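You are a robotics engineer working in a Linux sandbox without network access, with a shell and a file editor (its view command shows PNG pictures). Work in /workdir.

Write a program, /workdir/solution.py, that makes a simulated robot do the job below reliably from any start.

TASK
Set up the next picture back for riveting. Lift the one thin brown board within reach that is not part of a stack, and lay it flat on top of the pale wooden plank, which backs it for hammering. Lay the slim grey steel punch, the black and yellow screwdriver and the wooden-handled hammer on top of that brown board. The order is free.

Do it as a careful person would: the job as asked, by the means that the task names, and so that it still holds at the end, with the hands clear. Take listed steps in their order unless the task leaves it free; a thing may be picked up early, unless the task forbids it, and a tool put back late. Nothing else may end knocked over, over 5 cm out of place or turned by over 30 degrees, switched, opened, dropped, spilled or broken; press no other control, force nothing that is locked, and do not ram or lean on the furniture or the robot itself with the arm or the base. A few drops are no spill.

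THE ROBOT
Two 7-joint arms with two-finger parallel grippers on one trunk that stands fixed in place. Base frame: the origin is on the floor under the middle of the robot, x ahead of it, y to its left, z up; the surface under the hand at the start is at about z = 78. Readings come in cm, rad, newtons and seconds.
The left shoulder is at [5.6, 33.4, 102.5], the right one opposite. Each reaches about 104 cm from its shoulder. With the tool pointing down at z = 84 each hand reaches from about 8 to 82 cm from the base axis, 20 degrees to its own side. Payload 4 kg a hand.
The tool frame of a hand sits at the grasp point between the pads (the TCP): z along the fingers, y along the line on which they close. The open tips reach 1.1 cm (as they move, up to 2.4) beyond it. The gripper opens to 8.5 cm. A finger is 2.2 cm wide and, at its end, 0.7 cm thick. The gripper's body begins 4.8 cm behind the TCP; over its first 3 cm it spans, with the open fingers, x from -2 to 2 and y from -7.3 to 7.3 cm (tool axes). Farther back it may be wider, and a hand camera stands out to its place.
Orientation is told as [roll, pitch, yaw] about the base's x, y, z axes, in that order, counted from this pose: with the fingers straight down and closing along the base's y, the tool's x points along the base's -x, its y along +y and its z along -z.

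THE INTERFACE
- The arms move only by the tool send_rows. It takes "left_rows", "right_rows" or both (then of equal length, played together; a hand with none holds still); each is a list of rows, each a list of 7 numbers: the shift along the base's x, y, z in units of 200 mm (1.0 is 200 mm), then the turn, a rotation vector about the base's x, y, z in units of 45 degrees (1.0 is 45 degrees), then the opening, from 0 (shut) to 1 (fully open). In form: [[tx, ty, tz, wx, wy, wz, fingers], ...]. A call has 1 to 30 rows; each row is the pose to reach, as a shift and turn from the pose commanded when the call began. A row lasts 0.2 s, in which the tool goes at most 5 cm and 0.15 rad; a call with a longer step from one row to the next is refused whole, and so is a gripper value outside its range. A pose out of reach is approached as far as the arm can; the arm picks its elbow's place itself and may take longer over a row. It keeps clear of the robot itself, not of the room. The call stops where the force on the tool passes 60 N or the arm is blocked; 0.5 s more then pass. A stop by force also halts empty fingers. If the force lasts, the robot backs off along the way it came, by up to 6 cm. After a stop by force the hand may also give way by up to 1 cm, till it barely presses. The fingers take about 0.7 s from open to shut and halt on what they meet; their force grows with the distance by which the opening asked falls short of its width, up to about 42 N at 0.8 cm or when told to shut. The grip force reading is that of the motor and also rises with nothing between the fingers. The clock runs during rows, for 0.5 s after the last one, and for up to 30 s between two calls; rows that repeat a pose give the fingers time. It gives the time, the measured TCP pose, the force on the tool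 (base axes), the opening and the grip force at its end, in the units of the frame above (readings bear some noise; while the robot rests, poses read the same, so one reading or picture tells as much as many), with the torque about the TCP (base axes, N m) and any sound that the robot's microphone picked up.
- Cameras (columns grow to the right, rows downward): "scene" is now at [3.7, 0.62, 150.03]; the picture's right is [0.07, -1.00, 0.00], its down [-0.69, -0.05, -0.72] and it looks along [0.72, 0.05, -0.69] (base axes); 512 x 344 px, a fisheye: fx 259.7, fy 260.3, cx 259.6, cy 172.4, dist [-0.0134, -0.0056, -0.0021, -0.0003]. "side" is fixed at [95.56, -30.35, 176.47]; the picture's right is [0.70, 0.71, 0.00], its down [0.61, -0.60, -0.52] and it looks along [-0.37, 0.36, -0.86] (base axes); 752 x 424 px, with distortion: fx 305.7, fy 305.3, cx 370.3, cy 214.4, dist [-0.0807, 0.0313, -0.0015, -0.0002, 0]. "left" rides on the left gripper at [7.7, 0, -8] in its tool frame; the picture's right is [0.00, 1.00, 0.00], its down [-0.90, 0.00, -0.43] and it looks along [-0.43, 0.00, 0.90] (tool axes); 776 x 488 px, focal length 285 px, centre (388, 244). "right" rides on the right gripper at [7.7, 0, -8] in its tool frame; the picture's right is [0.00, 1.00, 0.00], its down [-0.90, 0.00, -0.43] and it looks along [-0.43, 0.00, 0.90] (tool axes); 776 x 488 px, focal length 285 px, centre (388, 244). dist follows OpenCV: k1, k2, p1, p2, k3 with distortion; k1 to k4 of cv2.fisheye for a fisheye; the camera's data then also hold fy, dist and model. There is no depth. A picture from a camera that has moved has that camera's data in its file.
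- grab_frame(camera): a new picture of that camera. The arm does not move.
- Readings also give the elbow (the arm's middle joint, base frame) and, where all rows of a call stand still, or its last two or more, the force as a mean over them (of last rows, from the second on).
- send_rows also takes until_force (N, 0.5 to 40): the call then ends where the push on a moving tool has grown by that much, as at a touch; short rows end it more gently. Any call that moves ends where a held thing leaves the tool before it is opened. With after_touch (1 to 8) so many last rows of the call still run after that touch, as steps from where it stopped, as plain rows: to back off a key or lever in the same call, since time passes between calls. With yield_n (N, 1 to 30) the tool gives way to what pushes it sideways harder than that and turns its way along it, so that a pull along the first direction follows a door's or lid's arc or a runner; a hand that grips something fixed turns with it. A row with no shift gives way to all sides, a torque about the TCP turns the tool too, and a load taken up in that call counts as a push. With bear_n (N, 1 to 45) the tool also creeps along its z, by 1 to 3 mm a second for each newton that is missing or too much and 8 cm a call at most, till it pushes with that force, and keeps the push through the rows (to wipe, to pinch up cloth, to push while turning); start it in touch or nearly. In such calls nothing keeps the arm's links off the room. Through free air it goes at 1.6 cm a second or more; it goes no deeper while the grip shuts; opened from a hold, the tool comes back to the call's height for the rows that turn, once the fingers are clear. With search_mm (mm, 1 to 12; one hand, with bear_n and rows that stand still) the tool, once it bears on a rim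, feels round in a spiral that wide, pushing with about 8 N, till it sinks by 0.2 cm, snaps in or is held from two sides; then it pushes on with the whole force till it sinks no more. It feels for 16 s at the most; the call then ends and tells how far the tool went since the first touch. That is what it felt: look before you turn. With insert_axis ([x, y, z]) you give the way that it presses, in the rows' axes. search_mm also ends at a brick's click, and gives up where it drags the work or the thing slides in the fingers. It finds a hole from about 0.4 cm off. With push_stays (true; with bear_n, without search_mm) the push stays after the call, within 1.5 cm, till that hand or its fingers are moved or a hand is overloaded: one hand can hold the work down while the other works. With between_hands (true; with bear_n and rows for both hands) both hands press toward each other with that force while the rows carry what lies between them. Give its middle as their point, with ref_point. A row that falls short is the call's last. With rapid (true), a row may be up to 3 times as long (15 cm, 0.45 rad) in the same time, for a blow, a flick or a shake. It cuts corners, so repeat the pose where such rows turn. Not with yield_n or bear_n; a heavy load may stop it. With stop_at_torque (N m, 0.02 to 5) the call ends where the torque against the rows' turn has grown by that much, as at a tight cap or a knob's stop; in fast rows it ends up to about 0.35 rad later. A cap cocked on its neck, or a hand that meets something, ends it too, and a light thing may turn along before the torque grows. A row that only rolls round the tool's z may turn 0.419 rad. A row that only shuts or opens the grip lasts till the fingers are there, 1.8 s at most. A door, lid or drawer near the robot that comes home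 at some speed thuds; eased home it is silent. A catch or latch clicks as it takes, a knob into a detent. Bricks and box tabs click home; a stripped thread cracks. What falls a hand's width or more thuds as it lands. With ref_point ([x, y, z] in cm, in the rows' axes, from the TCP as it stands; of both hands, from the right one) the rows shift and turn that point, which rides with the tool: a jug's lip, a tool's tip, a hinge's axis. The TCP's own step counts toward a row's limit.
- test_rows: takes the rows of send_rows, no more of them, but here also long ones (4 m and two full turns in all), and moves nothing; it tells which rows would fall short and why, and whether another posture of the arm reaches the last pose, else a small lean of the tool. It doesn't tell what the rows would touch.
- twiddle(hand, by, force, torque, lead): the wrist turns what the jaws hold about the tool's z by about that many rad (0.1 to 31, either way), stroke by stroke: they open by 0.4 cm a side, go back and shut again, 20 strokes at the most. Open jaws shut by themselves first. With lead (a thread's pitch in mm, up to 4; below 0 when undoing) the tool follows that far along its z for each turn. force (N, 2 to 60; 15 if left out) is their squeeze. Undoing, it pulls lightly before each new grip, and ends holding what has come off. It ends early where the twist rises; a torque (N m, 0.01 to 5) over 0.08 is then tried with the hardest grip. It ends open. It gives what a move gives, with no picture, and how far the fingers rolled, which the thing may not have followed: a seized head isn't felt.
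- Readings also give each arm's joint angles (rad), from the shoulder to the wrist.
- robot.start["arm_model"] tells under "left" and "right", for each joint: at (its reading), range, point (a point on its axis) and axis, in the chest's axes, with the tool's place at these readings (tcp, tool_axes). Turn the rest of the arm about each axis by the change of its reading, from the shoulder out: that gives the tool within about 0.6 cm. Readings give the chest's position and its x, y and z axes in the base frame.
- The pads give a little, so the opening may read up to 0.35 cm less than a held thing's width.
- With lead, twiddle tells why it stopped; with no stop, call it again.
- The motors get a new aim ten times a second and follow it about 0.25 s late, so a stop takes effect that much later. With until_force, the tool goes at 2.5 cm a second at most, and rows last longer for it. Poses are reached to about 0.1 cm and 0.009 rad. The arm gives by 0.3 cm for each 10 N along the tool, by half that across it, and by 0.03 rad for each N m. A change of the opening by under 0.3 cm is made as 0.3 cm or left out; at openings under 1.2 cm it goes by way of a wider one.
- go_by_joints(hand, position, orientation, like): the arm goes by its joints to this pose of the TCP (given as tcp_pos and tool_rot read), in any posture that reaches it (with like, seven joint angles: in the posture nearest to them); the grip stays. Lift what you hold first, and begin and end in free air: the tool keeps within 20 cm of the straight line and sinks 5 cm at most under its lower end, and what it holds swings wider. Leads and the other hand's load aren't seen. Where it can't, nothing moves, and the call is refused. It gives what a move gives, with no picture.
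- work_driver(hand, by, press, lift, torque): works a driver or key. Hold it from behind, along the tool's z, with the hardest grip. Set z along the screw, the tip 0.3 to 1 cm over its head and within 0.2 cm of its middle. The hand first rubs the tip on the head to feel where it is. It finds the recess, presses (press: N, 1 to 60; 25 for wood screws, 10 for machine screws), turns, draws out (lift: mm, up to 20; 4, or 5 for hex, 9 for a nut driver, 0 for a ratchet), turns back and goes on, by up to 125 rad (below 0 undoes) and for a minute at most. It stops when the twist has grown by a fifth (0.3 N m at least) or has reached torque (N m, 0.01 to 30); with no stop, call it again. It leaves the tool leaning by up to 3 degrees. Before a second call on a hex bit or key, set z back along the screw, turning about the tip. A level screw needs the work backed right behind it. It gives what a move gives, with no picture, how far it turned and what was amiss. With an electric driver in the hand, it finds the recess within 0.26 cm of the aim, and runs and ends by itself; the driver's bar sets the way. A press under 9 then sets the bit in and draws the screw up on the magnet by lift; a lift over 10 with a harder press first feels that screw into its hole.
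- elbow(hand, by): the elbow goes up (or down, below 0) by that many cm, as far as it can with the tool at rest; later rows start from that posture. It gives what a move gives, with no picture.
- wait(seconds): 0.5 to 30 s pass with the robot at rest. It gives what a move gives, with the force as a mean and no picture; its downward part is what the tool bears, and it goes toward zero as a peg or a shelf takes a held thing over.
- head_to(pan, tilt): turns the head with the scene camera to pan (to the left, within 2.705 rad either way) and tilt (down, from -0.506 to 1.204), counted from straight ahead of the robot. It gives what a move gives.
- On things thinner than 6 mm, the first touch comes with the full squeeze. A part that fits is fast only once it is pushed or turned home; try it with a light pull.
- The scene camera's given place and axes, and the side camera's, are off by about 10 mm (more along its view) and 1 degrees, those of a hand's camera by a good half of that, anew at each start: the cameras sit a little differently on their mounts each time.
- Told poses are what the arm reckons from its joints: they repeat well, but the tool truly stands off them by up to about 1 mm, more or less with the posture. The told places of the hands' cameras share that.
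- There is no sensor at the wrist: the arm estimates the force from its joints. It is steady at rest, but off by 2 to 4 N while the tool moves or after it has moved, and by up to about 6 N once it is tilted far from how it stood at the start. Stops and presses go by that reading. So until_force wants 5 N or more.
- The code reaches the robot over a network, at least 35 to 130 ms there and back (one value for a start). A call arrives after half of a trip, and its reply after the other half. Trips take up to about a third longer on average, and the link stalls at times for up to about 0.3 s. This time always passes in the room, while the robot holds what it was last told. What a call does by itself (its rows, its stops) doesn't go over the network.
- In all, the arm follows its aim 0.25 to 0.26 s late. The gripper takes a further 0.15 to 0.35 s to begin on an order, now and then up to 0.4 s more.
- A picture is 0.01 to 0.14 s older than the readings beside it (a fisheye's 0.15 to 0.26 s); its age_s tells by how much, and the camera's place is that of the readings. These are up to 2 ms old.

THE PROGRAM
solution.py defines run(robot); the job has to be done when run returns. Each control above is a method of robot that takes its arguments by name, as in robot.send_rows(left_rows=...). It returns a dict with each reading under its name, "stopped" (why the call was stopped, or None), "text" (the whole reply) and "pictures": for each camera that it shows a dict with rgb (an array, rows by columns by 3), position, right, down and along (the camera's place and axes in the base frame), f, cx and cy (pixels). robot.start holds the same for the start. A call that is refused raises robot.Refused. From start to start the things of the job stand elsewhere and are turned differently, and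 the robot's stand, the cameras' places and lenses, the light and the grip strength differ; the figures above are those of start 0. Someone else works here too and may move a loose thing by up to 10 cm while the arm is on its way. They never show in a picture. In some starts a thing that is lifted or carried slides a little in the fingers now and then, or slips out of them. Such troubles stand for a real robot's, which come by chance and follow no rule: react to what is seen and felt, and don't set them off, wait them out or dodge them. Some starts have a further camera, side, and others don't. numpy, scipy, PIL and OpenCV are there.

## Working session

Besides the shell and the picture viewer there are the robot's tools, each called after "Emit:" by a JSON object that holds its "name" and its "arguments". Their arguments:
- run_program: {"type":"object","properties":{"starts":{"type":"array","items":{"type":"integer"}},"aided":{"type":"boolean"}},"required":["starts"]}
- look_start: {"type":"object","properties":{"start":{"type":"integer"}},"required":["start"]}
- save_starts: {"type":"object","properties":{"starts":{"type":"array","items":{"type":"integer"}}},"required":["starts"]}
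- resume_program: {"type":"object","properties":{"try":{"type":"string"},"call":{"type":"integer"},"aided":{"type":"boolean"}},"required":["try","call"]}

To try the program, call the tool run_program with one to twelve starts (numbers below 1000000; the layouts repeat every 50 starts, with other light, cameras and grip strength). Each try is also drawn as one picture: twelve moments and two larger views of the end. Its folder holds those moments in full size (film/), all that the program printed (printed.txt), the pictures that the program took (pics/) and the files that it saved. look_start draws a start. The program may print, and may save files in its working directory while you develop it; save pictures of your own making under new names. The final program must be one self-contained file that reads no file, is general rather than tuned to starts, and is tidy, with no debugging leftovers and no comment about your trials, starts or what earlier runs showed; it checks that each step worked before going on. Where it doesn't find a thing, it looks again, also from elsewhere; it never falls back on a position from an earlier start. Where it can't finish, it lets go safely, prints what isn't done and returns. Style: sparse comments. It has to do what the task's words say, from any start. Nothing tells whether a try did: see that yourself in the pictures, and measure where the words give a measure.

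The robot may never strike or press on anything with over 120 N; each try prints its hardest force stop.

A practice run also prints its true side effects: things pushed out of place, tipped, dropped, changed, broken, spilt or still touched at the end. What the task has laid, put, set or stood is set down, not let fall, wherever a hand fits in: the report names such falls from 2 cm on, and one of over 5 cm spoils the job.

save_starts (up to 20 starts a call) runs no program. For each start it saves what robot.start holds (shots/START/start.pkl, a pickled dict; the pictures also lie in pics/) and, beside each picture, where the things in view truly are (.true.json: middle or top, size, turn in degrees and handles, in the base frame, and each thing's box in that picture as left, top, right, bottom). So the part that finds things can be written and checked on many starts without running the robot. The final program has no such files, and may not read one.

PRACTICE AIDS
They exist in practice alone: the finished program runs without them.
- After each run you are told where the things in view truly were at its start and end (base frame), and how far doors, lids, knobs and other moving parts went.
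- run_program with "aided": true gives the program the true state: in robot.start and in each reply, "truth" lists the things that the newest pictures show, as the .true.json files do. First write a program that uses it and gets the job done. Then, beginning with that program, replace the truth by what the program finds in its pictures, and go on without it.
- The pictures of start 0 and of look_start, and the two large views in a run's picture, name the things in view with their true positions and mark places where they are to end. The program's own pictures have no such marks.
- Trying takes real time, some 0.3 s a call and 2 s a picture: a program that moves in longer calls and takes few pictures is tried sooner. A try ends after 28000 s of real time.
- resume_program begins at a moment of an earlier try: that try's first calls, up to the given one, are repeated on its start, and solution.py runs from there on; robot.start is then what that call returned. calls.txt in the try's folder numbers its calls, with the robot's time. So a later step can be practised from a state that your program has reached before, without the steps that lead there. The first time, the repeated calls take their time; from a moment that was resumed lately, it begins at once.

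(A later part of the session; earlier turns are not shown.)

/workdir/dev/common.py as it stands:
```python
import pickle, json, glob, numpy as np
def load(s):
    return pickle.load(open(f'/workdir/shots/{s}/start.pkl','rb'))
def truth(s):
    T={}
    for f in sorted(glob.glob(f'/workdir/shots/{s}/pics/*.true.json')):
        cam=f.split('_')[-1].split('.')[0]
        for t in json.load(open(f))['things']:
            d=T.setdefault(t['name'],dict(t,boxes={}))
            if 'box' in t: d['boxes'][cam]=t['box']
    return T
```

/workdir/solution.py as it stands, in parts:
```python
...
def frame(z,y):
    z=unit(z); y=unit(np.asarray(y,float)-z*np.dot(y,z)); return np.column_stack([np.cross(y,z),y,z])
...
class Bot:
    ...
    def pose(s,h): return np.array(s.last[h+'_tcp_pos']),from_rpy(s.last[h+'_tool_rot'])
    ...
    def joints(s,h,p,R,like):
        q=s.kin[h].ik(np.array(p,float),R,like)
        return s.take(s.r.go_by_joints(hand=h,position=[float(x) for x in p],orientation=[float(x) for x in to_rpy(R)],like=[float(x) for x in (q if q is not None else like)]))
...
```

View /workdir/dev/a.png

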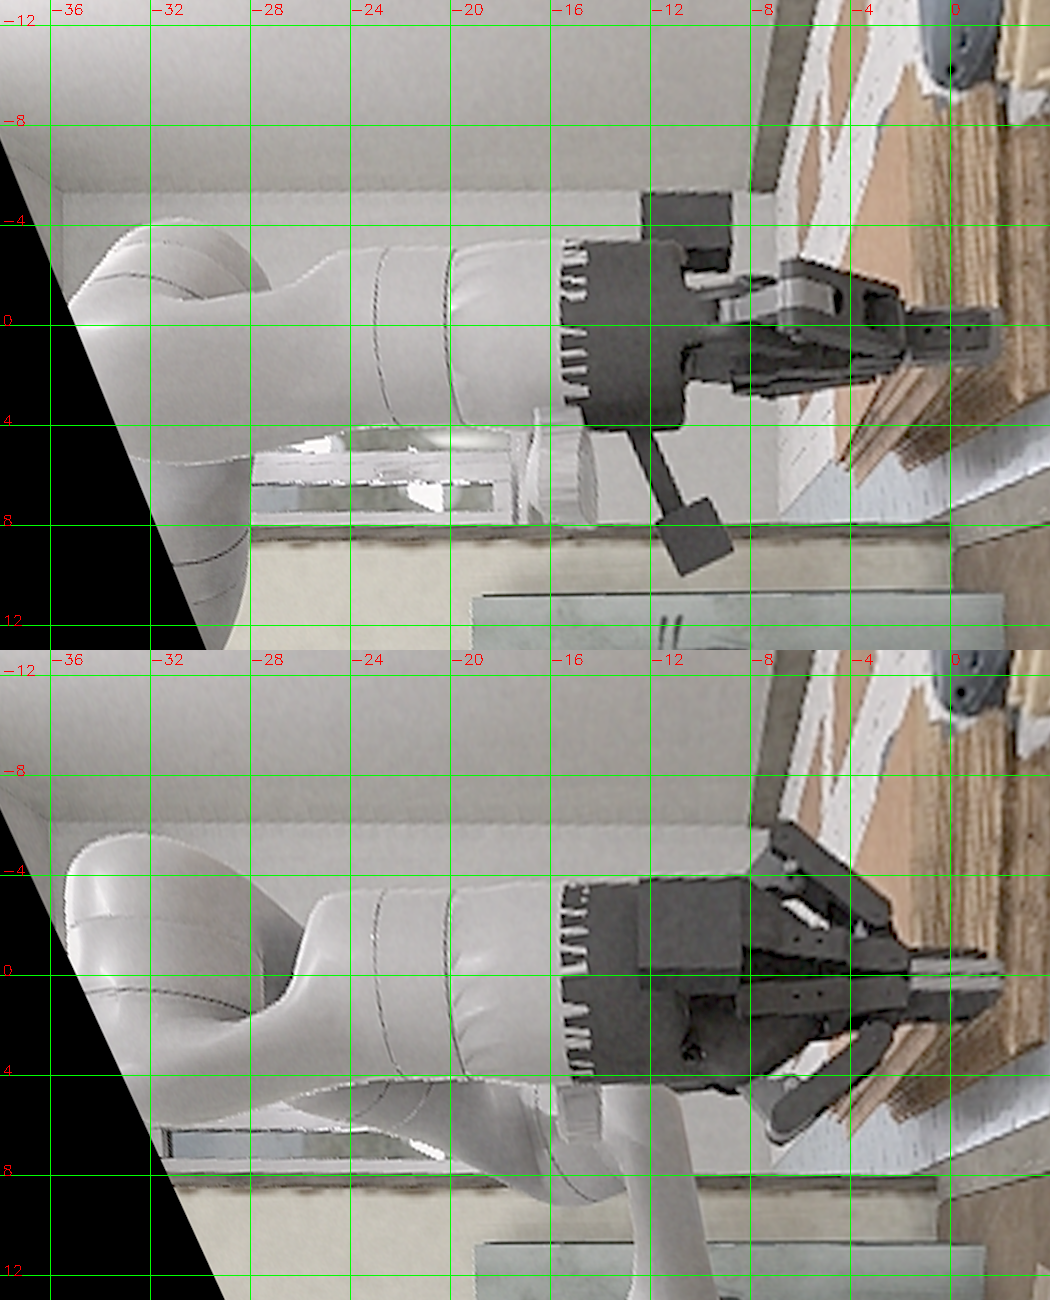

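```bash
cd /workdir; cat > dev/p0_head.py <<'E'
"""Lay the loose brown board on the plank, then the punch, screwdriver and hammer on the board.

Lengths are in cm and angles in rad, in the robot's base frame.
"""
import itertools
from dataclasses import dataclass, replace

import cv2
import numpy as np
from scipy import ndimage
from scipy.optimize import least_squares
from scipy.spatial.transform import Rotation

UP = np.array([0.0, 0.0, 1.0])
DOWN = np.diag([-1.0, 1.0, -1.0])
DEG = np.pi / 180
BENCH_GUESS = 78.0
FULL_OPEN = 8.54


class Trouble(Exception):
    """A step did not work."""


# ---------------------------------------------------------------- geometry

def unit(v):
    return np.asarray(v, float) / np.linalg.norm(v)


def wrap(angle, period=2 * np.pi):
    return (angle + period / 2) % period - period / 2


def heading(angle):
    return np.array([np.cos(angle), np.sin(angle), 0.0])


def bearing(v):
    return np.arctan2(v[1], v[0])


def turn(rotvec):
    return cv2.Rodrigues(np.asarray(rotvec, float))[0]


def turn_of(matrix):
    return Rotation.from_matrix(matrix).as_rotvec()


def aim(azimuth, lean=0.0):
    """Tool axes with level jaws: the camera stands out, and the fingers lean, toward the azimuth."""
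    out = heading(azimuth)
    z = out * np.sin(lean) - UP * np.cos(lean)
    x = out * np.cos(lean) + UP * np.sin(lean)
    return np.column_stack([x, np.cross(z, x), z])


def straight(p0, r0, p1, r1, step=3.5, swing=0.12):
    w = turn_of(r1 @ r0.T)
    n = int(max(1, np.ceil(np.linalg.norm(p1 - p0) / step), np.ceil(np.linalg.norm(w) / swing)))
    return [(p0 + (p1 - p0) * i / n, turn(w * i / n) @ r0) for i in range(1, n + 1)]

E
cat > dev/p1_arm.py <<'E'

# ---------------------------------------------------------------- the arm

def tip_depth(width):
    """How far the finger tips reach beyond the TCP at this opening."""
    return np.sqrt(5.75 ** 2 - (3.7 - (FULL_OPEN - width) / 2) ** 2) - 3.3


def hand_spheres(width):
    """The hand and wrist as spheres (x, y, z, radius) in the tool frame."""
    tip, half = tip_depth(width), width / 2
    knuckle = np.array([np.interp(width, [0, 4, FULL_OPEN], [5.5, 6.05, 6.2]),
                        np.interp(width, [0, 4, FULL_OPEN], [-6.35, -7.3, -8.7])])
    joint = np.array([half + 2.55, tip - 5.1])
    balls = []
    for side in (-1, 1):
        for x in (-0.75, 0.75):
            balls += [(x, side * (half + 0.35), tip - d, 0.35) for d in (0.3, 1.2, 2.2, 3.3)]
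            balls.append((x * 1.7, side * (half + 0.8), tip - 4.5, 0.7))
            for s in (0, 0.5, 1):
                y, z = joint + s * (knuckle - joint)
                balls.append((x, side * y, z, 0.7))
        balls.append((0, side * 2.4, -8.0, 2.3))
        balls.append((5.3, side * 2.6, -15.5, 2.4))
    balls += [(8.1, 0, -9.9, 2.0), (-4.0, 0, -10.1, 2.4), (0, 0, -31.0, 5.6)]
    balls += [(0, 0, z, 4.0) for z in (-13.0, -17.0, -21.0, -25.0)]
    return np.array(balls)


class Arm:
    def __init__(self, robot, hand):
        self.robot, self.hand = robot, hand
        model = robot.start["arm_model"][hand]
        chest = np.array(robot.start["chest axes"]).T
        origin = np.array(robot.start["chest position"])
        self.q0 = np.array(model["at"])
        self.low, self.high = np.array(model["range"]).T
        self.points = np.array(model["point"]) @ chest.T + origin
        self.axes = np.array([unit(a) for a in np.array(model["axis"]) @ chest.T])
        self.tcp0 = chest @ np.array(model["tcp"]) + origin
        self.tool0 = chest @ np.array(model["tool_axes"]).T
        tcp, self.upright, joints, axes = self.forward(np.zeros(7))
        self.shoulder = np.array([joints[0, 0], joints[0, 1], joints[1, 2]])
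        self.upper, self.fore, self.wrist = np.diff([joints[1, 2], joints[3, 2], joints[5, 2], tcp[2]])
        self.signs = np.sign(axes[:, 1] + axes[:, 2])
        self.width = robot.start[hand + "_grip_width"]
        self.note(robot.start)

    def forward(self, q):
        rot, shift, points, axes = np.eye(3), np.zeros(3), [], []
        for point, axis, angle in zip(self.points, self.axes, q - self.q0):
            points.append(rot @ point + shift)
            axes.append(rot @ axis)
            step = turn(axis * angle)
            shift = shift + rot @ (point - step @ point)
            rot = rot @ step
        return rot @ self.tcp0 + shift, rot @ self.tool0, np.array(points), np.array(axes)

    def posture(self, p, rot, like=None, slack=1.0):
        """Elbow-up joint angles for a pose, or None if it is not well within the joints' ranges."""
        to_wrist = p - self.wrist * rot[:, 2] - self.shoulder
        span = np.linalg.norm(to_wrist)
        if not 27.5 <= span <= self.upper + self.fore - slack:
            return None
        bend = np.arccos((span ** 2 - self.upper ** 2 - self.fore ** 2) / (2 * self.upper * self.fore))
        swing = bearing(to_wrist)
        drop = np.arccos(to_wrist[2] / span) - np.arcsin(self.fore * np.sin(bend) / span)
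        m = turn([0, -drop - bend, 0]) @ turn([0, 0, -swing]) @ rot @ self.upright.T
        roll = np.arctan2(m[1, 2], m[0, 2])
        total = np.arctan2(m[1, 0] - m[0, 1], m[0, 0] + m[1, 1])
        flex = np.arccos(np.clip(m[2, 2], -1, 1))
        options = [wrap(self.signs * [swing, drop, 0, bend, a, b, total - a])
                   for a, b in ((roll, flex), (roll + np.pi, -flex))]
        margin = np.array([0.2, 0.2, 0.2, 0, 0.3, 0.1, 0.2])
        options = [q for q in options if np.all((q > self.low + margin) & (q < self.high - margin))]
        like = np.array([0, 0, 0, 0, 0, 1.0, 0]) if like is None else like
        return min(options, key=lambda q: np.sum((q - like)[4:] ** 2 * [2, 2, 1]), default=None)

    def note(self, reply, goal=None):
        """Keep a reply's readings, and tell whether the hand arrived at the goal."""
        read = lambda name: np.array(reply[f"{self.hand}_{name}"])
        self.q, self.force, self.torque = read("joint angles"), read("wrist_force"), read("torque")
        self.gap = float(read("grip_width"))
        self.at = read("tcp_pos"), Rotation.from_euler("xyz", read("tool_rot")).as_matrix() @ DOWN
        self.p, self.rot = self.at
        if goal is None or reply["stopped"]:
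            return False
        if np.linalg.norm(goal[0] - self.p) > 0.7 or np.linalg.norm(turn_of(goal[1] @ self.rot.T)) > 0.07:
            return False
        self.p, self.rot = goal
        return True

    def play(self, poses, width=None, **options):
        if width is not None:
            self.width = width
        opening = float(np.clip(self.width / FULL_OPEN, 0, 1))
        for first in range(0, len(poses), 30):
            part = poses[first:first + 30]
            rows = [[*((p - self.p) / 20).tolist(), *(turn_of(r @ self.rot.T) / (45 * DEG)).tolist(), opening]
                    for p, r in part]
            if not self.note(self.robot.send_rows(**{self.hand + "_rows": rows}, **options), part[-1]):
                return False
        return True

    def line(self, p, rot=None, step=3.5, swing=0.12, **options):
        rot = self.rot if rot is None else rot
        return self.play(straight(self.p, self.rot, np.asarray(p, float), rot, step, swing), **options)

    def grip(self, width):
        self.play([(self.p, self.rot)] * 3, width)

    def joint_path(self, q, p, rot, step=4.0, swing=0.13):
        """Poses along an even turn of the joints from here to q, bent to end exactly at the pose."""
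        s = np.linspace(0, 1, int(np.abs(q - self.q).max() / 0.02) + 3)
        raw = [self.forward(self.q + (q - self.q) * k)[:2] for k in s]
        (p0, r0), (p1, r1) = raw[0], raw[-1]
        w0, w1 = turn_of(self.rot @ r0.T), turn_of(rot @ r1.T)
        fine = [(a + (self.p - p0) * (1 - k) + (p - p1) * k, turn(w0 * (1 - k) + w1 * k) @ r)
                for k, (a, r) in zip(s, raw)]
        poses, last = [], fine[0]
        for before, (a, r) in zip(fine, fine[1:]):
            if np.linalg.norm(a - last[0]) > step or np.linalg.norm(turn_of(r @ last[1].T)) > swing:
                poses.append(before)
                last = before
        return poses + [(p, rot)]

E
cat > dev/e4.py <<'E'
import time
def run(robot):
    L,R=Arm(robot,'left'),Arm(robot,'right')
    robot.head_to(pan=0.05,tilt=0.93)
    a=bearing(L.p-L.shoulder); b=60*DEG; r0=np.hypot(*(L.p-L.shoulder)[:2])
    n=int(abs(b-a)/0.1)+4; p0,rot0=L.p,L.rot
    P=[(np.r_[(L.shoulder+heading(a+(b-a)*s)*(r0+(35-r0)*s))[:2],p0[2]+(113-p0[2])*s],turn(UP*(b-a)*s)@rot0) for s in np.linspace(0,1,n+1)[1:]]
    print('park',L.play(P),L.q)
    R.line(R.p+[0,0,112-R.p[2]])
    t=time.time(); r=robot.elbow(hand='right',by=20); R.note(r); print(R.q,r['right_elbow'],r['time_s'],time.time()-t)
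    views=[((42,-32,110),170,0),((46,0,112),175,0),((52,14,112),130,15),((58,8,114),45,20),((56,-30,110),0,15),((74,-22,108),-10,35),((84,-2,108),15,45),((62,22,118),20,25)]
    for p,az,lean in views:
        p=np.array(p,float); rot=aim(az*DEG,lean*DEG)
        q=R.posture(p,rot,R.q)
        if q is None: print('no',p); continue
        t=time.time()
        ok=R.play(R.joint_path(q,p,rot))
        print(p,ok,np.round(q,2),R.q,round(time.time()-t,1))
        robot.grab_frame(camera='right')
        if az in (170,0): robot.grab_frame(camera='scene')
E
cat dev/p0_head.py dev/p1_arm.py dev/e4.py > solution.py
python3 - <<'E'
import sys; sys.path.insert(0,'dev'); sys.path.insert(0,'.')
from common import *
from solution import *
np.set_printoptions(precision=2,suppress=True,linewidth=160)
class Rb: start=load(0)
for h in ('right','left'):
  R=Arm(Rb,h); print(R.shoulder,R.upper,R.fore,R.wrist,R.signs)
  views=[((42,-32,110),170,0),((46,0,112),175,0),((52,14,112),130,15),((58,8,114),45,20),((56,-30,110),0,15),((74,-22,108),-10,35),((84,-2,108),15,45),((62,22,118),20,25)]
  for p,az,lean in views:
    p=np.array(p,float); rot=aim(az*DEG,lean*DEG)
    q=R.posture(p,rot,R.q)
    if q is None: print(p,'no',np.linalg.norm(p-31*rot[:,2]-R.shoulder)); continue
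    a,r,_,_=R.forward(q); print(p,q,a-p,turn_of(r@rot.T))
E
```

```text
[  6.   -33.01 102.48] 42.07483355307646 31.42817007329009 30.95002859171126 [ 1.  1. -1.  1. -1.  1. -1.]
[ 42. -32. 110.] no 52.73109269681409
[ 46.   0. 112.] [0.69 0.51 0.   0.94 0.   1.69 2.36] [-0.07  0.09  0.  ] [-0. -0. -0.]
[ 52.  14. 112.] no 76.44639321249896
[ 58.   8. 114.] [ 0.65  0.64  0.    0.72 -0.05  1.44  0.14] [-0.08  0.11  0.  ] [ 0.  0. -0.]
[ 56. -30. 110.] [ 0.07  0.26  0.    1.41  0.02  1.21 -0.08] [-0.    0.14  0.  ] [ 0. -0. -0.]
[ 74. -22. 108.] [ 0.27  0.54  0.    1.21  0.33  0.87 -0.59] [-0.03  0.13 -0.01] [ 0. -0. -0.]
[ 84.  -2. 108.] [ 0.42  0.82  0.    0.79  0.16  0.76 -0.23] [-0.05  0.12 -0.  ] [ 0.  0. -0.]
[ 62.  22. 118.] no 79.77503397724301
[  6.02  32.99 102.48] 42.07548077778431 31.44159228381764 30.950021365164787 [-1.  1.  1.  1.  1.  1.  1.]
[ 42. -32. 110.] no 83.67878823811922
[ 46.   0. 112.] [0.69 0.51 0.   0.94 0.   1.69 2.54] [-0.1  -0.11  0.  ] [-0. -0. -0.]
[ 52.  14. 112.] no 69.3147204035702
[ 58.   8. 114.] [ 0.63  0.61  0.    0.76  0.35  1.71 -1.36] [-0.09 -0.12 -0.01] [-0.  0. -0.]
[ 56. -30. 110.] no 84.44974952593064
[ 74. -22. 108.] no 78.72026556274265
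[ 84.  -2. 108.] no 75.05838684118666
[ 62.  22. 118.] [ 0.34  0.37  0.    1.06  0.28  1.37 -0.7 ] [-0.06 -0.14 -0.01] [ 0.  0. -0.]
```

```bash
cd /workdir; python3 - <<'E'
import re
s=open('dev/e4.py').read()
s=re.sub(r"views=\[.*\]\n","views=[((42,-32,110),160,0),((46,0,112),175,0),((46,20,110),100,25),((55,12,112),0,25),((50,-32,110),-20,15),((72,-24,108),-10,35),((82,-2,108),15,45)]\n",s)
s=s.replace("if az in (170,0)","if az in (160,-20)")
open('dev/e4.py','w').write(s)
E
cat dev/p0_head.py dev/p1_arm.py dev/e4.py > solution.py
```

```text
(no output)
```

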